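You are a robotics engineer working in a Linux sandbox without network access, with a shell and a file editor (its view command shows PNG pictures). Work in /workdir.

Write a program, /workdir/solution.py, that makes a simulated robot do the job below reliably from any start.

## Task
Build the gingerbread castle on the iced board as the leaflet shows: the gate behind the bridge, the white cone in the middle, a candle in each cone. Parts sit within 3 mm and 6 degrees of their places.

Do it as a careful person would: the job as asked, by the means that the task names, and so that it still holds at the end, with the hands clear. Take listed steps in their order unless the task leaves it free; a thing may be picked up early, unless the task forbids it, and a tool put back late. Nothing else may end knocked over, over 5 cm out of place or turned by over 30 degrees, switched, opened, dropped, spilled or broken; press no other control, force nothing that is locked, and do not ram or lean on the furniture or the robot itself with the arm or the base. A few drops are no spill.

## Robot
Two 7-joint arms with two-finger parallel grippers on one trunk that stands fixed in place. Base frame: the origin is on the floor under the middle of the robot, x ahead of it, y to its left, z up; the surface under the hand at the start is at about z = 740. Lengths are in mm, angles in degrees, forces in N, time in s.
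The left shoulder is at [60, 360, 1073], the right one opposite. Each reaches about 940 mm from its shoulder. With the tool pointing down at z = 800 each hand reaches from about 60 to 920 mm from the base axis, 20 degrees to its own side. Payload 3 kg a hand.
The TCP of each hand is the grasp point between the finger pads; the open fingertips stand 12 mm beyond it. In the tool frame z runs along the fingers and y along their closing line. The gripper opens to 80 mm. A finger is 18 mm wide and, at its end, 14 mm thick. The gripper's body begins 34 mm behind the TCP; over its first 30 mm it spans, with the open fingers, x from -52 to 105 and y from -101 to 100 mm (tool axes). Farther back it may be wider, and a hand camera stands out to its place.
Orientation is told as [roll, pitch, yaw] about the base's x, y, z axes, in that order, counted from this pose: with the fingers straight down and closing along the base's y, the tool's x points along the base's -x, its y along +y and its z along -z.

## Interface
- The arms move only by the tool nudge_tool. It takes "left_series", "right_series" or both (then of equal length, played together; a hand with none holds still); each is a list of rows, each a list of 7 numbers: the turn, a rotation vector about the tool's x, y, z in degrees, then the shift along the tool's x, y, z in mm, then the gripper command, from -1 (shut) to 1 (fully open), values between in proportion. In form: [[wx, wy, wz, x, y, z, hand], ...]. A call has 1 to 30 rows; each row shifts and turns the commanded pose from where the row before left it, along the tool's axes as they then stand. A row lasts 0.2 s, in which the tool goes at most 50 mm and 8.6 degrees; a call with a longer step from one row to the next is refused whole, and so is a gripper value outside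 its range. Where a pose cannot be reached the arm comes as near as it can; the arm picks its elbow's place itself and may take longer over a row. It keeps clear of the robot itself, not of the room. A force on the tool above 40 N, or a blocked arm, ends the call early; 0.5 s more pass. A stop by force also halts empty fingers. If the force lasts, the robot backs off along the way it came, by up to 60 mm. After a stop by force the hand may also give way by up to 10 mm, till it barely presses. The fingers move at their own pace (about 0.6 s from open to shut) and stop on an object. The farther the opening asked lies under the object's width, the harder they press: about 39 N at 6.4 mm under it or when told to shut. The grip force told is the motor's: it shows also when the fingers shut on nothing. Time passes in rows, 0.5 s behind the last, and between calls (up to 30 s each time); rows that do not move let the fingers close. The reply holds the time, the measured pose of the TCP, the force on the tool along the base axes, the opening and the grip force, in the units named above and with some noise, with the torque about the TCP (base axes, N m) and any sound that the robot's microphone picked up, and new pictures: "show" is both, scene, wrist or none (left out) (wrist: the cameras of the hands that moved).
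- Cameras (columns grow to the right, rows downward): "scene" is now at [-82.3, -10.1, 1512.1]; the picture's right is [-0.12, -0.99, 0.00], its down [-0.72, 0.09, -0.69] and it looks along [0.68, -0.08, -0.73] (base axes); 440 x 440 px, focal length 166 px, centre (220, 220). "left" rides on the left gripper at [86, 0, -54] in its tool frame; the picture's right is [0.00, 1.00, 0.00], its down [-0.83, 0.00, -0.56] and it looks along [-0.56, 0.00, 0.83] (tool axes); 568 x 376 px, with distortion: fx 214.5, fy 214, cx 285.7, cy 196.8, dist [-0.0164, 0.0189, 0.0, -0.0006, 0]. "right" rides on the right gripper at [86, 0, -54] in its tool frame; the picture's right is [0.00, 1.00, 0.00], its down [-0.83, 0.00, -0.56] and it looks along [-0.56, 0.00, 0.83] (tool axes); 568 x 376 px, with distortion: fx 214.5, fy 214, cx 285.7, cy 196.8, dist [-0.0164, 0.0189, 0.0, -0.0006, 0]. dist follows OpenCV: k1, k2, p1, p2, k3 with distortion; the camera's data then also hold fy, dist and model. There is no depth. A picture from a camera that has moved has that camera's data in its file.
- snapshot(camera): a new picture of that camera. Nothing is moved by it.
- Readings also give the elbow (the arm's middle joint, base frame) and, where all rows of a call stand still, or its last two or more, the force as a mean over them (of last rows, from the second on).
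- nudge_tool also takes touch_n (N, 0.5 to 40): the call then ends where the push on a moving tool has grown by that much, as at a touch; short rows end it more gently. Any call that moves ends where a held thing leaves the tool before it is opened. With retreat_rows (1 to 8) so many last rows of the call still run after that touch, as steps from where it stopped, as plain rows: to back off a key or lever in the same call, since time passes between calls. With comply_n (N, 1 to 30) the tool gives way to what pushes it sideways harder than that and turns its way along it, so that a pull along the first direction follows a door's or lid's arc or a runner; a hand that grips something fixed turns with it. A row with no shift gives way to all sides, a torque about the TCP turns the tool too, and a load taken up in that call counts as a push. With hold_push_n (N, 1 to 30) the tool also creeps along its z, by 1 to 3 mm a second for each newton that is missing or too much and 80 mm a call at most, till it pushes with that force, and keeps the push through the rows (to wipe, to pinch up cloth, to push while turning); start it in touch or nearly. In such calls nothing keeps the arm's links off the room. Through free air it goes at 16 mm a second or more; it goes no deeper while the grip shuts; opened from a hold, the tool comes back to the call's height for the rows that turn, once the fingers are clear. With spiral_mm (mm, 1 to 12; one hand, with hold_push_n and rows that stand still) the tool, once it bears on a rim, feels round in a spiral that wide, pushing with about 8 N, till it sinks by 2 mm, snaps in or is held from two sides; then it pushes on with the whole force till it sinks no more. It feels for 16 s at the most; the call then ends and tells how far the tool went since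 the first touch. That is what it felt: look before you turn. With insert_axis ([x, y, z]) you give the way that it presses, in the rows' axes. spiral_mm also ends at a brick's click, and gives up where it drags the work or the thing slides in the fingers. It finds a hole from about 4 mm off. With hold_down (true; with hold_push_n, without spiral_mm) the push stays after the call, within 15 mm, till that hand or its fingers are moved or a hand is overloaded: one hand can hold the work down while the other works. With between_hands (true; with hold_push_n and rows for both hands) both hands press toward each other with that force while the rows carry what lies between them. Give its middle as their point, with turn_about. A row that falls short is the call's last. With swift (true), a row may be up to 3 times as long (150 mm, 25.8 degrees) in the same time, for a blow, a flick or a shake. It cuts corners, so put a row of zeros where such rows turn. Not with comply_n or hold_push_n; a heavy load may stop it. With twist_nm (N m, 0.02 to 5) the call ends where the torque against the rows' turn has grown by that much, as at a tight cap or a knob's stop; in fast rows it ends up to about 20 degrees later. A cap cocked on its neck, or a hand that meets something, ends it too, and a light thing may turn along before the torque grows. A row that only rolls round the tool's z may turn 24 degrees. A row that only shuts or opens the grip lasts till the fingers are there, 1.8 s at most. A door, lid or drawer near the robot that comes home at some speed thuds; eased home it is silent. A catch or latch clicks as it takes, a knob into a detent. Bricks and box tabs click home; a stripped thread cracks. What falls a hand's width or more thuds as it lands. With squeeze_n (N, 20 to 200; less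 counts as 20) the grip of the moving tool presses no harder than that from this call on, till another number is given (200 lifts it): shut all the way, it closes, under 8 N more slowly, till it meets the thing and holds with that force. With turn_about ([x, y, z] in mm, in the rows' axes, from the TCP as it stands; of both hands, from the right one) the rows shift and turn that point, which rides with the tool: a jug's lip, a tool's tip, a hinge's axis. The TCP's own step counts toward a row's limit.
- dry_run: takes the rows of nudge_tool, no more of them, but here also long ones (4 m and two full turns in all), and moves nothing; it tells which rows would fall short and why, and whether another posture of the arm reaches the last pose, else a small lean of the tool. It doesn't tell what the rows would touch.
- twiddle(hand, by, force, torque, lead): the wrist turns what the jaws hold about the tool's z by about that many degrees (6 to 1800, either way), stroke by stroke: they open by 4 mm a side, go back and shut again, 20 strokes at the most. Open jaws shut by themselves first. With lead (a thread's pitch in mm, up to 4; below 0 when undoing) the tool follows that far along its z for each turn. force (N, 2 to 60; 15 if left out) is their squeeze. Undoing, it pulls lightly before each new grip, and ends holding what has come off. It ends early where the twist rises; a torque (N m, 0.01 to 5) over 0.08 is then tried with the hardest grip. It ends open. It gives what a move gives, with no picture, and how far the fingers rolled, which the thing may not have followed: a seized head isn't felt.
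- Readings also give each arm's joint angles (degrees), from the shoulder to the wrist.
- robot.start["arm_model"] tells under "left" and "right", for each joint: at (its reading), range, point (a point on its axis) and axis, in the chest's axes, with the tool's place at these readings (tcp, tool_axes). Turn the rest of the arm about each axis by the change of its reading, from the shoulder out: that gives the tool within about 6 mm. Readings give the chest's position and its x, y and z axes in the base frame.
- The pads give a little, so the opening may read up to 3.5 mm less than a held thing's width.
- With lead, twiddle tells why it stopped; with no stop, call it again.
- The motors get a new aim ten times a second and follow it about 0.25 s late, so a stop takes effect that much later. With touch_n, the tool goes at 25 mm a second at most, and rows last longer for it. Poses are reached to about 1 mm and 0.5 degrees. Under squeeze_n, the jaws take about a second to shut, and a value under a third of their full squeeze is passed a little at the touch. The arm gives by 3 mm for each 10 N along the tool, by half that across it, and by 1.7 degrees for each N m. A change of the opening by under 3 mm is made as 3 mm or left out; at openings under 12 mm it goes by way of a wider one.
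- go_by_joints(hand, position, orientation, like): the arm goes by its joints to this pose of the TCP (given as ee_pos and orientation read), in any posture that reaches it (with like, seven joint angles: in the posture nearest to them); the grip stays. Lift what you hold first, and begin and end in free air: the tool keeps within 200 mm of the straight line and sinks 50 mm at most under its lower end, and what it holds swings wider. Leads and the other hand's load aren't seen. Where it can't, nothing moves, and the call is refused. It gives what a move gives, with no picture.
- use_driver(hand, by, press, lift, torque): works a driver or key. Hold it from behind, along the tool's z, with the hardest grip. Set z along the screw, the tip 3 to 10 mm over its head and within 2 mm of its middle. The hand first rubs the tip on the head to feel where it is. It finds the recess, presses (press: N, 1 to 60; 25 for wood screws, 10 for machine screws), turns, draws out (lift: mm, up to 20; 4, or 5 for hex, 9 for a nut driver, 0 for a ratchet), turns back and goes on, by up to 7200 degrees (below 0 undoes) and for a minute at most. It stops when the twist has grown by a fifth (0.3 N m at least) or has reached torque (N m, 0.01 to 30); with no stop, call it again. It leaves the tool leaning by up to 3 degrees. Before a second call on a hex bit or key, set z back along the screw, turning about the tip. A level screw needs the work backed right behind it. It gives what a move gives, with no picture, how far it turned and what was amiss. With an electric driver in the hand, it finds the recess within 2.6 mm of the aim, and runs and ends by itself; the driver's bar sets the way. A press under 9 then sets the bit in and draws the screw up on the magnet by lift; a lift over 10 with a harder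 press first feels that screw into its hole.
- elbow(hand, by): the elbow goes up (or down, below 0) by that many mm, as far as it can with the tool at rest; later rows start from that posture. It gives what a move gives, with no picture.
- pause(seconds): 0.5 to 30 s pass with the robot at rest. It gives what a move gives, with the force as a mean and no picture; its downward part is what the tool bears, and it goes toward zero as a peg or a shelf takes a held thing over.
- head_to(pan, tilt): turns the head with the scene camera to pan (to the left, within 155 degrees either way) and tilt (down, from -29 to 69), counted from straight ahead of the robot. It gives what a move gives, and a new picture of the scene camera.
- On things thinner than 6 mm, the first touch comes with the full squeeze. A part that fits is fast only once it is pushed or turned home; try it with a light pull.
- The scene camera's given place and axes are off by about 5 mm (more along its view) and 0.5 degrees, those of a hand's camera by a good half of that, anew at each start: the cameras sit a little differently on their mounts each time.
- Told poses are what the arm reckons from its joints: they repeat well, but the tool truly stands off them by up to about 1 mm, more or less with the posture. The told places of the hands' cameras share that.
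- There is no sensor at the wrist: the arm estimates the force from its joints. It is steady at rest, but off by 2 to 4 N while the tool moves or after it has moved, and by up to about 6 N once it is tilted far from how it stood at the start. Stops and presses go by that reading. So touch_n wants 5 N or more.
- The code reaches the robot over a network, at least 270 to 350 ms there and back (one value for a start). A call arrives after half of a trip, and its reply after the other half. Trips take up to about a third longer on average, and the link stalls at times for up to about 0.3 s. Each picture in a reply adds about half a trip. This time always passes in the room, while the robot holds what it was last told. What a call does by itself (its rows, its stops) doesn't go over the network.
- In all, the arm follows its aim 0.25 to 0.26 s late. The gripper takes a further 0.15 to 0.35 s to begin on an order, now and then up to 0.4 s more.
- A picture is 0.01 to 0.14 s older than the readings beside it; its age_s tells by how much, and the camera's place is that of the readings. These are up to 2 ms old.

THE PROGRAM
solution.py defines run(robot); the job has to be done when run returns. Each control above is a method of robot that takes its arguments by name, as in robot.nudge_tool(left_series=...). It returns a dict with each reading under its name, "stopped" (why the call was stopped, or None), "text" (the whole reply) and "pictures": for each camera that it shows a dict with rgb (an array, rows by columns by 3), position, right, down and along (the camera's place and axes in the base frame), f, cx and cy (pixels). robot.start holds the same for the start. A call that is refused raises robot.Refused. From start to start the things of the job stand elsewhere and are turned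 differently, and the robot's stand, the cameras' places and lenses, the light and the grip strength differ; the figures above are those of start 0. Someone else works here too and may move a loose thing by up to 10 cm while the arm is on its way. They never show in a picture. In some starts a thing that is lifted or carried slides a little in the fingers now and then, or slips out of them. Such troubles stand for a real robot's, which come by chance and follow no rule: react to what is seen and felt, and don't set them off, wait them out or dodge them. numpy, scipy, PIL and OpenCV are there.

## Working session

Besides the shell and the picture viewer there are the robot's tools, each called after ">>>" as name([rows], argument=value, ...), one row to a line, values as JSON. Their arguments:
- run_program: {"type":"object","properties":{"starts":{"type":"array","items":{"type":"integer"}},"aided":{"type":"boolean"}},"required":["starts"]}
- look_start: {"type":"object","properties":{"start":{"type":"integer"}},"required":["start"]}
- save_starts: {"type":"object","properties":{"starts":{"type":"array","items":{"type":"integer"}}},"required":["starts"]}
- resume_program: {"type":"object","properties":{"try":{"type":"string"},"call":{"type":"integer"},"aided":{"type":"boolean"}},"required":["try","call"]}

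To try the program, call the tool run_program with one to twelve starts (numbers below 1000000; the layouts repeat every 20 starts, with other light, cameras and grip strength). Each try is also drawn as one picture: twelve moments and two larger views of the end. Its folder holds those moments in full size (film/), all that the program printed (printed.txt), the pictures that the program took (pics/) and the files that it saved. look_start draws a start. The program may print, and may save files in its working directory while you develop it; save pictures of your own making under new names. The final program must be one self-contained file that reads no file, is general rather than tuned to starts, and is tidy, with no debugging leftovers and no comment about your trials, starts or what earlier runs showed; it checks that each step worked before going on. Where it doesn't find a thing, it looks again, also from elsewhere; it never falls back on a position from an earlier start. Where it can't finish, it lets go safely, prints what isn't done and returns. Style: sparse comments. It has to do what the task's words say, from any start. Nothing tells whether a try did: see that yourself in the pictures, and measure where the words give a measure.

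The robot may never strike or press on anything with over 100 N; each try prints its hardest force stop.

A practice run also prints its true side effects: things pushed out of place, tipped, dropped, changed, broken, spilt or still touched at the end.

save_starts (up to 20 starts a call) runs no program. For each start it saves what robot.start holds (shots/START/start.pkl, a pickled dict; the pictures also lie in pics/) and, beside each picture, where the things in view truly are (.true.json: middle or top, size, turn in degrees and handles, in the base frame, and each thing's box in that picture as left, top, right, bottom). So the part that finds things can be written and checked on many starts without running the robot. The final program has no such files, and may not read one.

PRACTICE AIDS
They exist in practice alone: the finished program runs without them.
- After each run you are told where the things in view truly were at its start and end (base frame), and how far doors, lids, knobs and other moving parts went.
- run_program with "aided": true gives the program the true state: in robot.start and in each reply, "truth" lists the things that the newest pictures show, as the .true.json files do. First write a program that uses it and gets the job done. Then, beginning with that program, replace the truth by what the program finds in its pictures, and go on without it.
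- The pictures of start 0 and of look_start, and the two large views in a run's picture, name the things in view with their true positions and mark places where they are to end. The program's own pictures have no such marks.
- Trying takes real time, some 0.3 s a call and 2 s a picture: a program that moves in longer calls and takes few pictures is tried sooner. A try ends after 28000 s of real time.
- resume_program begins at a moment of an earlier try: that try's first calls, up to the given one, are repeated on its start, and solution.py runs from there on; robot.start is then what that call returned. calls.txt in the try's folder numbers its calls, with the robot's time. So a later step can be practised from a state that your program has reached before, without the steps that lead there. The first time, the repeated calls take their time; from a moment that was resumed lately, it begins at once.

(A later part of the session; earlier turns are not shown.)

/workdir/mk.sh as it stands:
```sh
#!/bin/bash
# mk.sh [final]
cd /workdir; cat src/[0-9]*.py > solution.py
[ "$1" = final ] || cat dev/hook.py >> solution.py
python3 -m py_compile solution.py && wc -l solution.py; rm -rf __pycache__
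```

```bash
cd /workdir && ./mk.sh && wc -l src/*.py dev/hook.py && cat src/10_base.py src/20_shapes.py
```

```text
1659 solution.py
  102 src/10_base.py
  186 src/20_shapes.py
  120 src/30_view.py
  105 src/40_fit.py
  197 src/45_find.py
  129 src/50_arm.py
  146 src/60_plan.py
  285 src/65_scene.py
  279 src/70_build.py
  110 dev/hook.py
 1659 total
"""Builds the gingerbread castle, guided by the hand cameras. Lengths in mm, angles in degrees."""
import collections
import contextlib
import dataclasses
import functools
import itertools

import cv2
import numpy as np
from scipy import ndimage
from scipy.spatial.transform import Rotation

TABLE = 740.0
TRAY = TABLE + 4
ICING = TABLE + 18
CRUISE = TABLE + 250
UP = np.array([0.0, 0.0, 1.0])
TOOL_DOWN = np.diag([-1.0, 1.0, -1.0, 1.0])
LENS = np.array([86.0, 0.0, -54.0])
LENS_AXIS = np.array([-0.56, 0.0, 0.83])
SIDE = {"left": 1, "right": -1}


class Trouble(Exception):
    """A step did not work; it may be tried again after a new look."""


# ---------------------------------------------------------------- frames

def frame(at=(0, 0, 0), yaw=0.0, pitch=0.0, roll=0.0):
    T = np.eye(4)
    T[:3, :3] = Rotation.from_euler("xyz", [roll, pitch, yaw], degrees=True).as_matrix()
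    T[:3, 3] = at
    return T


def twist(v):
    """The frame of a shift v[:3] and a rotation vector v[3:]."""
    T = np.eye(4)
    T[:3, :3] = cv2.Rodrigues(np.radians(np.asarray(v[3:], float)))[0]
    T[:3, 3] = v[:3]
    return T


def untwist(T):
    return np.r_[T[:3, 3], Rotation.from_matrix(T[:3, :3]).as_rotvec(degrees=True)]


def inverse(T):
    out = np.eye(4)
    out[:3, :3] = T[:3, :3].T
    out[:3, 3] = -T[:3, :3].T @ T[:3, 3]
    return out


def apply(T, points):
    return np.asarray(points, float) @ T[:3, :3].T + T[:3, 3]


def shifted(T, by):
    out = T.copy()
    out[:3, 3] += by
    return out


def at_height(T, z):
    return shifted(T, UP * (z - T[2, 3]))


def unit(v):
    return v / (np.linalg.norm(v, axis=-1, keepdims=True) + 1e-12)


def wrap(angle):
    return (angle + 180) % 360 - 180


def heading(v):
    return np.degrees(np.arctan2(v[1], v[0]))


def angle_between(a, b):
    return np.degrees(np.arccos(np.clip(np.dot(unit(a), unit(b)), -1, 1)))


def tilt(T):
    return angle_between(T[:3, 2], UP)


def upright(T, z):
    return frame((*T[:2, 3], z), heading(T[:3, 0]))


def tool_pose(at, yaw=0.0, pitch=0.0):
    return frame(at, yaw, pitch) @ TOOL_DOWN


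def camera_pose(target, distance, yaw, pitch):
    """The tool pose from which the hand camera looks at target."""
    T = tool_pose(target, yaw, pitch)
    return shifted(T, -T[:3, :3] @ (LENS + LENS_AXIS * distance))


# ---------------------------------------------------------------- shapes

def oblong(w, d, cut=0.0):
    x, y = w / 2, d / 2
    corner = [(x, y - cut), (x - cut, y)] if cut else [(x, y)]
    half = corner + [(-a, b) for a, b in corner[::-1]]
    return np.array(half + [(-a, -b) for a, b in half])


def circle(r, n=28):
    a = np.arange(n) * 2 * np.pi / n
    return r * np.c_[np.cos(a), np.sin(a)]


def along(a, b, step):
    n = max(1, int(round(np.linalg.norm(b - a) / step)))
    return a + ((np.arange(n) + 0.5) / n)[:, None] * (b - a)


class Solid:
    """A convex body through a stack of (height, outline) rings."""

    def __init__(self, colour, rings, at=(0, 0, 0), step=3.0):
        self.colour = colour
        V = np.array([np.c_[o, np.full(len(o), z)] for z, o in rings]) + at
        side = unit(np.cross(np.roll(V, -1, 1)[:-1] - V[:-1], V[1:] - V[:-1]))
        cap = np.broadcast_to(UP, V[:1].shape)
        faces = np.concatenate([-cap, side, cap])
        self.corners = V.reshape(-1, 3)
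        self.normals = np.unique(faces.reshape(-1, 3).round(5), axis=0)
        self.offsets = (self.corners @ self.normals.T).max(0)
        self.middle = self.corners.mean(0)
        self.radius = np.linalg.norm(self.corners - self.middle, axis=1).max()
        edges = []
        for k, i in np.ndindex(V.shape[:2]):
            ends = [(V[k, (i + 1) % V.shape[1]], faces[k, i])]
            if k + 1 < len(V):
                ends.append((V[k + 1, i], side[k, i - 1]))
            for end, other in ends:
                if np.linalg.norm(end - V[k, i]) > 1.4:
                    edges += [(p, unit(end - V[k, i]), faces[k + 1, i], other)
                              for p in along(V[k, i], end, step)]
        self.edges = np.array(edges)
        self.girth = -2 * self.distance(self.middle)
        box = np.random.default_rng(0).uniform(self.corners.min(0), self.corners.max(0), (400, 3))
        self.inner = box[self.distance(box) < -self.girth / 6][:100]

    def distance(self, points):
        return (points @ self.normals.T - self.offsets).max(-1)

    def hides(self, eye, points, grow):
        ray = points - eye
        length = np.linalg.norm(ray, axis=1)
        to = self.middle - eye
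        hidden = to @ to - (ray @ to / length) ** 2 < (self.radius + 2) ** 2
        if not hidden.any():
            return hidden
        rate = ray[hidden] @ self.normals.T
        t = (self.offsets + grow - self.normals @ eye) / np.where(abs(rate) < 1e-9, 1e-9, rate)
        enter = np.where(rate < 0, t, 0).max(1)
        leave = np.where(rate >= 0, t, 9).min(1)
        hidden[hidden] = (enter < leave) & (enter < 1 - 3 / length[hidden])
        return hidden


def block(colour, w, d, z0, z1, at=(0, 0, 0), step=3.0):
    return Solid(colour, [(z0, oblong(w, d)), (z1, oblong(w, d))], at, step)


def turned(colour, profile, n=28, step=2.0):
    return Solid(colour, [(z, circle(r, n)) for z, r in profile], step=step)


class Shape:
    """Solids with their foot at the origin, and outlines painted on upward faces."""

    def __init__(self, solids, painted=()):
        self.solids = solids
        self.edges = np.vstack([s.edges for s in solids] + [e for _, e in painted])
        self.corners = np.vstack([s.corners for s in solids] or [self.edges[:, 0]])
        self.height = self.corners[:, 2].max()
        self.middle = (self.corners.min(0) + self.corners.max(0)) / 2
        self.radius = np.linalg.norm(self.corners - self.middle, axis=1).max()
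        self.colours = np.array([s.colour for s in solids for _ in s.edges] + [c for c, e in painted for _ in e])
        self.painted = np.arange(len(self.edges)) >= sum(len(s.edges) for s in solids)

    def distance(self, pose, points):
        local = apply(inverse(pose), points)
        return np.min([s.distance(local) for s in self.solids], axis=0)

    def hides(self, pose, eye, points, grow):
        back = inverse(pose)
        eye, points = apply(back, eye), apply(back, points)
        hidden = np.zeros(len(points), bool)
        if (unit(points - eye) @ (self.middle - eye) > 0).any():
            for solid in self.solids:
                hidden |= solid.hides(eye, points, grow)
        return hidden


def rim(w, d, at, radius, side):
    """The border of a patch with round corners, for the icing inside it (side 1) or round it (side -1)."""
    arcs = np.radians(np.arange(0, 360, 90)[:, None] + np.linspace(0, 90, 4))
    centres = oblong(w - 2 * radius, d - 2 * radius)
    points = (centres[:, None] + radius * np.stack([np.cos(arcs), np.sin(arcs)], -1)).reshape(-1, 2)
    points = np.c_[points, np.zeros(len(points))] + at
    edges = [(p, unit(b - a), UP, side * np.cross(unit(b - a), UP))
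             for a, b in zip(points, np.roll(points, -1, 0)) if np.linalg.norm(b - a) > 2
             for p in along(a, b, 3 if side < 0 else 8)]
    return "icing", np.array(edges)


def pad_shape(opening):
    """The borders of the dark finger pads in the tool frame."""
    edges = []
    for s in (1, -1):
        for a, b, face, out in (((9, 9.5, -3), (9, 9.5, 8), (1, 0, 0), (0, 1, 0)),
                                ((9, 1, 9.7), (9, 8, 9.7), (1, 0, 0), (0, 0, 1))):
            a, b = (np.array([a, b]) + (0, opening / 2, 0)) * (1, s, 1)
            edges += [(p, unit(b - a), face, np.multiply(out, (1, s, 1))) for p in along(a, b, 0.7)]
    return Shape([], [("pad", np.array(edges))])


def tower_shape(w, h):
    body = Solid("crust", [(z, oblong(w - less, w - less, 1)) for z, less in ((0, 1.2), (0.9, 0), (h - 1.3, 0), (h, 2.6))])
    return Shape([body, turned("white", [(h, 10.5), (h + 6, 10.5), (h + 8, 8.4)])])


def panel_shape(colour, half, foot, top, centres):
    """A panel with arches of that colour painted on both faces."""
    solids = [block("crust", 99, 5.8, 0, 57.8, step=2)]
    solids += [block("crust", 9.8, 5.8, 57.8, 65.8, (x, 0, 0), 2) for x in (-33, -11, 11, 33)]
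    arch = np.vstack([[(half, foot)], circle(half, 12)[:7] + (0, top - half), [(-half, foot)]])
    edges = []
    for x, side in itertools.product(centres, (1, -1)):
        points = np.insert(arch + (x, 0), 1, 2.9 * side, axis=1)
        edges += [(p, unit(b - a), (0, side, 0), np.cross((0, -1, 0), unit(a - b)))
                  for a, b in zip(points, points[1:]) for p in along(a, b, 1.5)]
    return Shape(solids, [(colour, np.array(edges))])


def cone_shape(band):
    return Shape([turned("wafer", [(12.7, 15.3), (49.2, 6.9)]), turned(band, [(0, 16.1), (12.7, 16.1)])])


@functools.lru_cache(None)
def hand_shape(opening, whole=True):
    """The hand in the tool frame: the whole of it, or the part that its camera sees."""
    solids = [block("", 38, 202, -100, -36, step=7)]
    if whole:
        solids += [block("", 64, 64, -200, -95, step=9), block("", 26, 42, -83, -43, (-40, 0, 0), 5),
                   Solid("", [(-85, oblong(4, 28) + (93, 0)), (-66, oblong(38, 28) + (93, 0)),
                              (-48, oblong(4, 28) + (92, 0))], step=5),
                   Solid("", [(-100, oblong(4, 14) + (30, 0)), (-89, oblong(30, 14) + (38, 0)),
                              (-70, oblong(4, 14) + (82, 0))], step=6)]
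    for s in (1, -1):
        def section(w, inner, outer):
            return oblong(w, outer - inner) + (0, s * (opening + inner + outer) / 2)
        solids += [Solid("", [(-9, section(18, 0, 14)), (9.5, section(18, 0, 12))]),
                   Solid("", [(-24, section(20, 14, 26)), (-8, section(18, 7, 14))]),
                   Solid("", [(-36, section(21, 11, 27)), (-23, section(20, 13, 26))])]
    return Shape(solids)


# The castle's frame lies on the icing over the middle pocket; the bridge is on its -y side.
SPAN = 62.0
POCKET_DEPTH = 6.0
BRIDGE_AT = np.array([0.0, -91.0, 0.0])
CORNERS = [np.array([x * SPAN, y * SPAN, 0]) for x, y in ((-1, -1), (1, -1), (1, 1), (-1, 1))]
POCKETS = [(37.7, 37.7, c) for c in CORNERS] + [(49.7, 49.7, np.zeros(3)), (32, 46, BRIDGE_AT)]
MOATS = [(75.6, 21, np.array([x, -95.3, 0])) for x in (-54.4, 54.4)]
BOARD_MIDDLE = np.array([0.0, -21.9, 0.0])
BOARD = Shape([block("", 199.6, 235.4, -POCKET_DEPTH, 0, BOARD_MIDDLE, 6)],
              [rim(199.6, 235.4, BOARD_MIDDLE, 8, 1)]
              + [rim(*p, 1, -1) for p in POCKETS] + [rim(*m, 6, -1) for m in MOATS])
SHAPES = {
    "keep": tower_shape(48, 105),
    "tower": tower_shape(35.9, 85),
    "wall": panel_shape("window", 6.5, 20, 42.5, (-20, 20)),
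    "gate": panel_shape("dark", 12.6, 8, 41, (0,)),
    "pink cone": cone_shape("pink"),
    "white cone": cone_shape("white"),
    "bridge": Shape([Solid("dark", [(0, oblong(29.8, 44)), (11, oblong(29.8, 44)), (16.1, oblong(28.2, 41.5))], step=2)]),
    "candle": Shape([turned("blue", [(0, 2.95), (53.2, 2.95), (56, 2)], 12, 1.5)]),
}
```

```bash
cd /workdir && cat src/30_view.py src/40_fit.py
```

```text
# ---------------------------------------------------------------- pictures

GREEN = np.array([-0.29, -0.51])
NEUTRAL = (np.zeros(2), 135.0)


def chroma(rgb):
    level = np.log(rgb + 10)
    return level[..., 0] - level[..., 1], level[..., 2] - level[..., 1]


def ramp(x, none, full):
    return np.clip((x - none) / (full - none), 0, 1)


def colours(rgb, balance):
    """How far each pixel has each of the colours, from 0 to 1."""
    cast, level = balance
    red, blue = chroma(rgb)
    red, blue, light = red - cast[0], blue - cast[1], rgb.mean(-1) / level
    tint = np.hypot(red, blue)
    green = ramp(red, -0.06, -0.18) * ramp(blue, -0.1, -0.3)
    return {
        "green": green,
        "icing": green * ramp(light, 0.35, 0.6),
        "blue": ramp(blue - red, 0.15, 0.4) * ramp(red, 0.05, -0.1),
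        "crust": ramp(red, 0.25, 0.36) * ramp(blue, -0.1, -0.22) * ramp(light, 1.35, 1.1),
        "wafer": ramp(blue, -0.12, -0.42) * ramp(red, -0.05, 0.08) * ramp(red, 0.42, 0.32),
        "pink": ramp(red + blue, 0.25, 0.45) * ramp(blue, -0.05, 0.05),
        "cocoa": ramp(light, 0.75, 0.55) * ramp(red, 0.06, 0.15) * ramp(blue, -0.22, -0.13) * ramp(blue, 0.14, 0.06),
        "dark": ramp(light, 0.8, 0.5) * ramp(red, -0.12, 0.04),
        "white": ramp(tint, 0.2, 0.1) * ramp(light, 0.7, 1.0),
        "window": ramp(blue, -0.55, -0.7) * ramp(red, 0.0, 0.1),
        "pad": ramp(light, 0.95, 0.6) * ramp(tint, 0.3, 0.2),
    }


def lookup(image, pixels):
    """Interpolated values of an image at pixels; zero outside it."""
    flat = pixels.reshape(-1, 2).astype(np.float32)
    rows = np.zeros((-(-max(len(flat), 1) // 512) * 512, 2), np.float32)
    rows[:len(flat)] = flat
    values = cv2.remap(image, rows.reshape(-1, 512, 2), None, cv2.INTER_LINEAR)
    return values.reshape(len(rows), -1)[:len(flat)].reshape(pixels.shape[:-1] + image.shape[2:])


class View:
    """A picture, the pose of its camera and the hand that shows in it."""

    def __init__(self, picture, pose, balance=NEUTRAL, tool=None, opening=None):
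        self.rgb = np.asarray(picture["rgb"], np.float32)
        self.light = (self.rgb / 255) ** 2.2
        self.size = np.array(self.rgb.shape[1::-1])
        self.focal = np.array([picture["f"], picture.get("fy", picture["f"])])
        self.centre = np.array([picture["cx"], picture["cy"]]) - 0.5
        self.dist = np.asarray(picture.get("dist", np.zeros(5)), float)
        self.pose, self.tool, self.opening = pose, tool, opening
        self.hand = [] if tool is None else [(hand_shape(round(opening), False), tool)]
        self.set_balance(balance)

    def set_balance(self, balance):
        self.balance = balance
        self.maps = {k: np.float32(m) for k, m in colours(cv2.GaussianBlur(self.rgb, (0, 0), 0.6), balance).items()}

    def filled(self, colour):
        """How far each pixel looks like the inside of a body with that outline colour."""
        own = np.maximum(self.maps["cocoa" if colour == "dark" else colour], self.maps["window"] * (colour == "crust"))
        return ramp(own, 0.55, 0.8) if colour == "wafer" else ramp(own, 0.15, 0.5)

    @property
    def eye(self):
        return self.pose[:3, 3]

    def project(self, points):
        """Pixels of world points; those out of the lens's field land far outside the picture."""
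        P = (points - self.eye) @ self.pose[:3, :3]
        depth = np.maximum(P[..., 2], 1e-3)
        x, y = np.clip(P[..., 0] / depth, -2, 2), np.clip(P[..., 1] / depth, -2, 2)
        k1, k2, p1, p2, k3 = self.dist
        r = x * x + y * y
        gain = 1 + r * (k1 + r * (k2 + r * k3))
        u = x * gain + 2 * p1 * x * y + p2 * (r + 2 * x * x)
        v = y * gain + 2 * p2 * x * y + p1 * (r + 2 * y * y)
        return np.stack([u, v], -1) * self.focal + self.centre

    def on_level(self, pixels, z):
        """Where the rays of these pixels meet the height z."""
        flat = (np.asarray(pixels, float) - self.centre) / self.focal
        flat = cv2.undistortPoints(flat[:, None], np.eye(3), self.dist)[:, 0]
        ray = np.c_[flat, np.ones(len(flat))] @ self.pose[:3, :3].T
        return self.eye + ray * ((z - self.eye[2]) / np.minimum(ray[:, 2], -1e-3))[:, None]

    def inside(self, pixels, margin=0):
        return ((pixels >= margin) & (pixels <= self.size - 1 - margin)).all(-1)

    def blind(self, others):
        """The pixels that the hand and these shapes cover."""
        mask = np.zeros(self.rgb.shape[:2], np.uint8)
        for shape, pose in [*self.hand, *others]:
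            for solid in shape.solids:
                points = apply(pose, solid.edges[:, 0])
                points = points[(points - self.eye) @ self.pose[:3, 2] > 5]
                if len(points):
                    cv2.fillConvexPoly(mask, cv2.convexHull(np.int32(self.project(points).round())), 1)
        return cv2.dilate(mask, np.ones((3, 3), np.uint8))

    def sees(self, points, others=(), margin=2):
        seen = self.inside(self.project(points), margin)
        for shape, pose in others:
            seen[seen] = ~shape.hides(pose, self.eye, points[seen], 1.0)
        return seen


def told_pose(picture):
    pose = np.eye(4)
    pose[:3, :3] = Rotation.from_matrix(np.c_[picture["right"], picture["down"], picture["along"]]).as_matrix()
    pose[:3, 3] = picture["position"]
    return pose


# ---------------------------------------------------------------- fitting shapes to pictures

def outline(view, shape, pose, others):
    """The points of the shape's outline that show in the view, their outward normals and colours."""
    eye = apply(inverse(pose), view.eye)
    at, tangent, first, second = shape.edges.transpose(1, 0, 2)
    facing = [(unit(eye - at) * n).sum(1) for n in (first, second)]
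    index = np.flatnonzero(np.where(shape.painted, facing[0] > 0.25, facing[0] * facing[1] < 0) & (shape.colours != ""))
    out = unit(np.cross(tangent[index], at[index] - eye))
    away = np.where(shape.painted[index, None], second[index], first[index] + second[index])
    out *= np.sign((out * away).sum(1))[:, None]
    points, colour = apply(pose, at[index]), shape.colours[index]
    pixel = np.linalg.norm(points - view.eye, axis=1, keepdims=True) / view.focal[0]
    beside = points + 1.5 * pixel * (out @ pose[:3, :3].T)
    keep = view.sees(points, others, 4) & view.sees(beside, others, 4)
    keep &= ~shape.hides(pose, view.eye, points, -0.3)
    for other, place in [(shape, pose), *others]:
        back = inverse(place)
        for solid in other.solids:
            same = keep & (colour == solid.colour)
            if same.any():
                far = apply(back, 4 * beside[same] - 3 * view.eye)
                keep[same] = ~solid.hides(apply(back, view.eye), far, 0)
    points, index = points[keep], index[keep]
    pixels = view.project(points)
    step = view.project(points + tangent[index] @ pose[:3, :3].T * 0.1) - pixels
    normals = unit(step[:, ::-1] * (1, -1))
    normals *= np.sign((normals * (view.project(beside[keep]) - pixels)).sum(1))[:, None]
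    return points, normals, colour[keep], np.clip(np.linalg.norm(step, axis=1) * 15, 0.05, 1)


def find_edges(view, pixels, normals, colour, reach):
    """Signed distances in pixels to where each point's colour ends, and how clear that edge is."""
    n = int(reach * 2)
    steps = np.arange(-n - 4, n + 5) / 2
    track = pixels[:, None] + normals[:, None] * steps[:, None]
    light, own = lookup(view.light, track), np.zeros(track.shape[:2])
    for c in set(colour):
        own[colour == c] = lookup(view.maps[c], track[colour == c])
    slope = sum(np.linalg.norm(d, axis=2) for d in (light[:, 4:] - light[:, :-4], light[:, 3:-1] - light[:, 1:-3]))
    before, here, after = slope[:, 1:-3], slope[:, 2:-2], slope[:, 3:-1]
    ends = np.clip(np.maximum(own[:, :-8], own[:, 1:-7]) - np.minimum(own[:, 8:], own[:, 7:-1]), 0, 1)
    contrast = here / np.sqrt(light[:, 4:-4].mean(2) + 0.005)
    clear = ends * ramp(contrast, 0.08, 0.55) * (here >= before) * (here > after)
    clear *= view.inside(track[:, :-8], 1) & view.inside(track[:, 8:], 1)
    rows, best = np.arange(len(pixels)), (clear * (1 - 0.6 * (steps[4:-4] / (reach + 1)) ** 2)).argmax(1)
    a, b, c = before[rows, best], here[rows, best], after[rows, best]
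    return steps[4:-4][best] + np.clip((c - a) / (4 * (2 * b - a - c) + 1e-6), -0.3, 0.3), clear[rows, best]


def motion_rates(points, gradient, about):
    """How an edge moves in the picture with each part of a twist in the frame about."""
    local = gradient @ about[:3, :3]
    return np.c_[local, np.radians(np.cross(apply(inverse(about), points), local))]


def measure(view, shape, pose, others, reach):
    """For the outline's points: pixels per mm of shift, gap to the edge, its weight, the outline's share."""
    points, normals, colour, share = outline(view, shape, pose, others)
    pixels = view.project(points)
    gap, clear = find_edges(view, pixels, normals, colour, reach)
    gradient = np.stack([((view.project(points + e) - pixels) * normals).sum(1) * 10 for e in np.eye(3) / 10], 1)
    return points, gradient, gap, clear * share, share


class Fit:
    """The motion that lays the outlines of bodies, pairs of shape and pose, on the edges in the views.

    sigma tells how far they may be off, along and round the axes of about (or of the first body).
    With lens_sigma, a twist common to the views' cameras is found too, also from the finger pads.
    """

    def __init__(self, views, bodies, sigma, others, reaches, about=None, lens_sigma=None):
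        about = bodies[0][1] if about is None else about
        prior = np.diag(1 / np.square([*sigma, *(lens_sigma or [1e-3] * 6)]))
        cameras, x, moved = [v.pose for v in views], np.zeros(12), bodies
        for reach in reaches:
            rows = []
            for view in views:
                for k, body in enumerate(moved):
                    around = [*view.hand, *others, *moved[:k], *moved[k + 1:]]
                    points, gradient, *rest = measure(view, *body, around, reach)
                    rows.append((np.c_[motion_rates(points, gradient, about @ twist(x[:6])),
                                       -motion_rates(points, gradient, view.pose)], *rest))
                if lens_sigma and reach < reaches[0]:
                    points, gradient, *rest = measure(view, pad_shape(view.opening), view.tool, [], 1.5 * reach)
                    rows.append((np.c_[np.zeros((len(points), 6)), -motion_rates(points, gradient, view.pose)], *rest))
            rates, gaps, weights, shares = map(np.concatenate, zip(*rows))
            step = np.zeros(12)
            for scale in np.geomspace(reach, max(0.4, reach / 6), 6):
                w = weights / (1 + ((gaps - rates @ step) / scale) ** 2) ** 2
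                grip = rates.T @ (rates * w[:, None]) + prior
                step = np.linalg.solve(grip, rates.T @ (w * gaps) - prior @ x)
            x += step
            moved = [(shape, about @ twist(x[:6]) @ inverse(about) @ pose) for shape, pose in bodies]
            if lens_sigma:
                for view, camera in zip(views, cameras):
                    view.pose = camera @ twist(x[6:])
        near = np.exp(-(gaps - rates @ step) ** 2 / 1.5) * np.minimum(shares, 2.5 * weights)
        self.pose, self.shift, self.lens = moved[0][1], x[:6], twist(x[6:])
        self.doubt = np.sqrt(np.diag(np.linalg.inv(grip)))[:6]
        self.extent, self.support = shares.sum(), near.sum()
        self.share = self.support / (self.extent + 3)
```

```bash
cd /workdir && cat src/45_find.py src/50_arm.py
```

```text
# ---------------------------------------------------------------- finding things

class Thing:
    def __init__(self, kind, pose):
        self.kind, self.pose, self.place = kind, pose, None

    @property
    def shape(self):
        return SHAPES[self.kind]

    @property
    def body(self):
        return self.shape, self.pose

    @property
    def middle(self):
        return apply(self.pose, self.shape.middle)

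    @property
    def top(self):
        return apply(self.pose, self.shape.corners)[:, 2].max()


def grid(centre, half, step):
    ticks = np.arange(-half, half + 1e-6, step)
    return np.stack([*np.meshgrid(centre[0] + ticks, centre[1] + ticks, indexing="ij"), np.zeros((len(ticks),) * 2)], -1)


def correlate(image, kernel):
    return cv2.filter2D(np.float32(image), -1, np.float32(kernel), borderType=cv2.BORDER_CONSTANT)


def spot_board(view, centre, half, others=()):
    """The board's rough pose and how well (up to 1) the icing's colours agree with it."""
    points, step = grid(centre, half, 4) + UP * ICING, 4
    pixels = view.project(points)
    seen = view.inside(pixels) * (1 - lookup(np.float32(view.blind(others)), pixels))
    green, blue = (seen * (2 * lookup(view.maps[c], pixels) - 1) for c in ("green", "blue"))
    best = (None, -1)
    for yaw in range(0, 360, 4):
        local = apply(frame(BOARD_MIDDLE, -yaw), grid((0, 0), 168, step))

        def within(patches, more=0):
            return np.any([(abs(local - at)[..., :2] < (w / 2 + more, d / 2 + more)).all(-1) for w, d, at in patches], 0)
        moat, plate = within(MOATS), [(200, 236, BOARD_MIDDLE)]
        icing = within(plate) & ~within(POCKETS) & ~moat
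        bare = within(plate, 12) & ~icing
        score = 0.4 * correlate(green, icing / icing.sum() - bare / bare.sum()) + 0.2 * correlate(blue, moat / moat.sum())
        at = np.unravel_index(score.argmax(), score.shape)
        if score[at] > best[1]:
            best = frame(points[at], yaw) @ frame(-BOARD_MIDDLE), score[at]
    return best


def find_border(views, origin, yaws, ahead, across):
    """The frame on the middle of a straight stretch, 420 long, where the table's warm colour ends.

    It is sought ahead of origin in the directions yaws; where none shows, it is taken to be as near as can be.
    """
    mesh = np.stack(np.broadcast_arrays(np.arange(*ahead, 3.0)[:, None], np.arange(*across, 10.0), 0), -1)
    maps = [np.float32(np.dstack([ramp(v.rgb[..., 0] - v.rgb[..., 2], 15, 50), 1 - v.blind([])])) for v in views]
    best = frame((*origin[:2], TABLE), np.mean(yaws)) @ frame(mesh[0].mean(0)), 0.12
    for yaw in yaws:
        axes = frame((*origin[:2], TABLE), yaw)
        warmth, seen = np.moveaxis([lookup(m, v.project(apply(axes, mesh))) for m, v in zip(maps, views)], -1, 0)
        seen = (seen[:, :-4] > 0.9) & (seen[:, 4:] > 0.9)
        drop, count = (ndimage.uniform_filter1d(1.0 * a.sum(0), 42, mode="constant")
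                       for a in ((warmth[:, :-4] - warmth[:, 4:]) * seen, seen))
        clear = drop / (count + 0.7)
        i, j = np.unravel_index(clear.argmax(), clear.shape)
        if clear[i, j] > best[1]:
            best = axes @ frame(mesh[i + 2, j]), clear[i, j]
    return best[0]


class Room:
    """What the hands keep off: the door along the table's left edge, its handle, and the leaflet."""
    OUTLINE = np.vstack([hand_shape(80).edges[::4, 0], hand_shape(80).corners, np.c_[circle(70, 12), np.full(12, -200)]])

    def __init__(self, views, centre):
        self.edge = find_border(views, centre, [90], (460, 800), (-420, 0))[1, 3]
        self.handle = centre[0] - 60
        self.leaflet = inverse(find_border(views, centre, range(-16, 17, 2), (140, 420), (-330, 330)))

    def gap(self, tool):
        points = apply(tool, self.OUTLINE)
        door = self.edge + np.where(points[:, 0] < self.handle, -18, 30) - points[:, 1]
        x, y, z = apply(self.leaflet, points).T
        return min(door.min(), np.maximum(0.58 * z - x, abs(y) - 235).min())


def shading(views, pose, normal, spots, beside, others):
    """How much brighter a face is at spots than beside them, and the weight of that evidence."""
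    total = weight = 0.0
    spots, beside = apply(pose, spots), apply(pose, beside)
    for view in views:
        ray = view.eye - spots.mean(0)
        size = ray @ pose[:3, :3] @ normal * view.focal[0] / (ray @ ray)
        seen = view.sees(spots, [*view.hand, *others]) & view.sees(beside, [*view.hand, *others])
        if size > 0.1 and seen.any():
            a, b = (lookup(view.rgb, view.project(p[seen])).mean() + 5 for p in (spots, beside))
            weight += size * seen.mean()
            total += size * seen.mean() * (a - b) / (a + b)
    return total, weight


def presence(views, shape, pose, others):
    """The share of a shape's area in the views that has its colour, and that area in pixels."""
    solid, total, area = shape.solids[0], 0.0, 0.0
    points = apply(pose, solid.inner)
    for view in views:
        seen = view.sees(points, others, 8)
        for hand, tool in view.hand:
            seen[seen] = ~hand.hides(tool, view.eye, points[seen], 3.0)
        size = solid.radius * solid.girth * (view.focal[0] / np.linalg.norm(points.mean(0) - view.eye)) ** 2 / len(points)
        total += size * lookup(view.filled(solid.colour), view.project(points[seen])).sum()
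        area += size * seen.sum()
    return total / (area + 1e-6), area


def face_points(xs, y, zs):
    return np.array([(x, y, z) for x in xs for z in zs], float)


def identify(views, kind, pose, others):
    """What the marks on a thing say: its kind, its pose with the grooves to +x and +y, and if that is sure."""
    if kind == "tower":
        spots, beside = face_points((-2, 2), 18, range(44, 59, 2)), face_points((-12, 12), 18, range(44, 59, 2))
        bright = np.array([shading(views, pose @ frame(yaw=90 * k), (0, 1, 0), spots, beside, others)[0] for k in range(4)])
        bright = bright[2:] - bright[:2]
        if bright[0] < 0:
            pose = pose @ frame(yaw=180)
        if bright[0] * bright[1] > 0:
            pose = pose @ frame(yaw=90)
        return kind, pose, abs(bright).min() > 0.03
    if kind in ("wall", "gate"):
        spots, beside = face_points((-4, 4), 3, range(20, 37, 2)), face_points((-21, 21), 3, range(24, 41, 2))
        faces = [shading(views, pose @ frame(yaw=yaw), (0, 1, 0), beside, beside * (1.65, 1, 1), others) for yaw in (0, 180)]
        arch = [shading(views, pose @ frame(yaw=yaw), (0, 1, 0), spots, beside * (1.65, 1, 1), others) for yaw in (0, 180)]
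        (windows, weight), (arch, _) = np.sum(faces, 0), np.sum(arch, 0)
        return "wall" if windows + arch > 0 else "gate", pose, abs(windows + arch) > 0.03
    if "cone" in kind:
        band, pink = apply(pose, np.c_[circle(16.2), np.full(28, 6)]), []
        for view in views:
            seen = view.sees(band, [*view.hand, *others])
            seen &= ((view.eye - band) * unit(band - band.mean(0))).sum(1) > 0.3 * np.linalg.norm(view.eye - band[0])
            pink += list(lookup(view.maps["pink"], view.project(band[seen])))
        return "pink cone" if np.sum(pink) > 0.2 * len(pink) else "white cone", pose, len(pink) > 4
    return kind, pose, True


class Search:
    """Looks for shapes in the space that all views show in the shape's colour."""
    STEP = 2.0

    def __init__(self, views, centre, half):
        self.views, self.ground = views, grid(centre, half, self.STEP)
        self.pixels = functools.lru_cache(None)(lambda z: [v.project(self.ground + UP * z) for v in views])

    def evidence(self, colour, others):
        maps = []
        for view in self.views:
            own = cv2.erode(cv2.dilate(view.filled(colour), np.ones((7, 7), np.uint8)), np.ones((5, 5), np.uint8))
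            if colour == "crust":
                pegs = cv2.morphologyEx(own, cv2.MORPH_CLOSE, np.ones((29, 29), np.uint8)) * view.maps["white"]
                own = np.maximum(own, cv2.dilate(pegs, np.ones((3, 3), np.uint8)))
            open_ = 1 - np.float32(view.blind(others))
            maps.append(np.dstack([(1 - own) * open_, open_]))

        @functools.lru_cache(None)
        def level(z):
            values = np.array([lookup(m, p) for m, p in zip(maps, self.pixels(z))])
            against, count = values[..., 0], values[..., 1].sum(0)
            return (1 - against.max(0) - against.sum(0) / (count + 1e-3)) * np.minimum(count, 2) / 2
        return level

    def candidates(self, solid, rests, others):
        """Poses of a solid, best first; rests are its possible poses over the origin."""
        level = self.evidence(solid.colour, others)
        around = grid((0, 0), 2 * np.ceil(solid.radius / 2) + 8, self.STEP)
        scores = []
        for rest in rests:
            heights = apply(rest, solid.corners)[:, 2]
            middle, score, count = apply(rest, solid.middle) * (1, 1, 0), 0, 0
            for z in np.unique(np.round(np.linspace(heights.min(), heights.max(), 9)[1::2] / 2) * 2):
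                distance = solid.distance(apply(inverse(rest), around + middle + UP * z))
                core, halo = distance < -0.5, (distance > 2.5) & (distance < 7)
                if core.any():
                    score, count = score + correlate(level(z), core / core.sum() - 0.5 * halo / halo.sum()), count + 1
            scores.append(score / count)
        best, which = np.max(scores, 0), np.argmax(scores, 0)
        peaks = np.argwhere((best == ndimage.maximum_filter(best, 9)) & (best > 0.3))
        for at in sorted(map(tuple, peaks), key=lambda at: -best[at])[:12]:
            rest = rests[which[at]]
            yield shifted(rest, self.ground[at] - apply(rest, solid.middle) * (1, 1, 0))


# ---------------------------------------------------------------- arms

class Arm:
    SQUEEZE = 20

    def __init__(self, robot, name):
        self.robot, self.name, self.side = robot, name, SIDE[name]
        self.shoulder = np.array([60.0, 360.0 * self.side, 1073.0])
        self.room = self.load = self.hold = None
        self.note(robot.start)
        self.asked = self.opening
        self.mount = inverse(self.tool) @ told_pose(robot.start["pictures"][name])
        self.balance = NEUTRAL

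    def note(self, reply):
        roll, pitch, yaw = reply[self.name + "_orientation"]
        self.tool = frame(reply[self.name + "_ee_pos"], yaw, pitch, roll) @ TOOL_DOWN
        self.opening = reply[self.name + "_opening"]
        self.joints = np.array(reply[self.name + "_joint angles"])
        if self.load:
            self.load.pose = self.tool @ self.hold

    @property
    def home(self):
        return tool_pose((335, min(370 * self.side, self.room.edge - 150), 1050))

    @property
    def parked(self):
        return np.linalg.norm((self.tool - self.home)[:3, 3]) < 10

    def bearing(self, point):
        return heading(point - self.shoulder)

    def angles(self, pose):
        """Roll, pitch and yaw of a tool pose, and the yaw's offset from the middle of the wrist's range."""
        roll, pitch, yaw = Rotation.from_matrix((pose @ TOOL_DOWN)[:3, :3]).as_euler("xyz", degrees=True)
        middle = self.bearing(pose[:3, 3]) - 45 * self.side
        return roll, pitch, middle + wrap(yaw - middle), wrap(yaw - middle)

    def stretch(self, pose):
        axis = pose[:3, 2]
        flange = pose[:3, 3] - 207 * axis - self.shoulder
        return np.linalg.norm(flange - 88 * unit(flange - axis * (flange @ axis)))

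    def effort(self, pose):
        """How awkward a tool pose is, also when raised; infinite if out of reach or too near the room."""
        stretch = max(self.stretch(pose), self.stretch(at_height(pose, CRUISE)))
        lean = 180 - tilt(pose)
        if stretch > 703 or self.stretch(pose) < 240 or lean > 58:
            return np.inf
        turn, gap = abs(self.angles(pose)[3]), self.room.gap(pose)
        if turn > 152 or gap < 8:
            return np.inf
        return 1.5 * (lean / 10) ** 2 + max(0, stretch - 680) / 5 + (turn / 100) ** 4 + max(0, 30 - gap) / 8

    def between(self, start, goal, pace, turn=8.0):
        """Poses on the way from start to goal; at a brisk pace they ease in and out."""
        a, b = (np.r_[p[:3, 3], self.angles(p)[:3]] for p in (start, goal))
        n = int(np.ceil(max(np.linalg.norm((b - a)[:3]) / pace, np.abs(b - a)[3:].sum() / turn, 1e-3)))
        steps = np.r_[0.4, np.ones(n), 0.4] if 10 < pace < 100 else np.ones(n)
        return [frame(x[:3], x[5], x[4], x[3]) @ TOOL_DOWN for x in a + np.outer(np.cumsum(steps) / steps.sum(), b - a)]

    def rows(self, path, *paces):
        poses = [self.tool]
        for goal in path:
            poses += self.between(poses[-1], goal, *paces)
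        steps = [untwist(inverse(a) @ b).tolist() for a, b in zip(poses, poses[1:])]
        return [[*step[3:], *step[:3], self.grip] for step in steps]

    @property
    def grip(self):
        return float(np.clip(self.asked / 40 - 1, -1, 1))

    def send(self, rows, **options):
        try:
            reply = self.robot.nudge_tool(**{self.name + "_series": rows}, squeeze_n=self.SQUEEZE, **options)
        except self.robot.Refused as refusal:
            raise Trouble(f"a move was refused: {refusal}")
        self.note(reply)
        if self.load and self.opening < 2.5:
            raise Trouble(f"the {self.load.kind} has slipped out of the hand")
        return reply

    def straighten(self):
        """Takes back the sideways swing that the elbow gathers as the hand turns; the hand stays."""
        swing = self.joints[2] + 6 * self.side
        if abs(swing) > 12:
            roll, pitch, yaw, _ = self.angles(self.tool)
            like = self.joints + swing * np.array([1.0, 0, -1.1, 0, 0, 0, 0])
            with contextlib.suppress(self.robot.Refused):
                self.note(self.robot.go_by_joints(hand=self.name, position=self.tool[:3, 3].tolist(),
                                                  orientation=[roll, pitch, wrap(yaw)], like=like.tolist()))

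    def can_follow(self, path):
        rows = self.rows(path, 400, 100)
        try:
            return "every row is in reach" in self.robot.dry_run(**{self.name + "_series": rows})["text"]
        except self.robot.Refused:
            return False

    def move(self, *path, pace=45):
        rows = self.rows(path, pace)
        for i in range(0, len(rows), 30):
            stopped = self.send(rows[i:i + 30])["stopped"]
            if stopped:
                raise Trouble(f"the {self.name} arm was stopped: {stopped}")
        miss = untwist(inverse(self.tool) @ path[-1])
        if np.linalg.norm(miss[:3]) > 8 or np.linalg.norm(miss[3:]) > 3:
            raise Trouble(f"the {self.name} arm fell short")

    def feel(self, *path, pace=2, force=6):
        """Moves slowly and tells whether a touch ended the move."""
        rows = self.rows(path, pace, 2)
        return any(self.send(rows[i:i + 30], touch_n=force)["stopped"] for i in range(0, len(rows), 30))

    def reach(self, *path):
        """Moves slowly and tells whether it got there. It tries twice, as the force reading can feign a touch."""
        return any(not self.feel(*way, pace=5, force=8) or np.linalg.norm((self.tool - way[-1])[:3, 3]) < 2.5
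                   for way in (path, path[-1:]))

    def set_opening(self, opening):
        self.asked = opening
        self.send([[0, 0, 0, 0, 0, 0, self.grip]])

    def look(self):
        picture = self.send([[0, 0, 0, 0, 0, 0, self.grip]], show="wrist")["pictures"][self.name]
        return View(picture, self.tool @ self.mount, self.balance, self.tool, self.opening)
```

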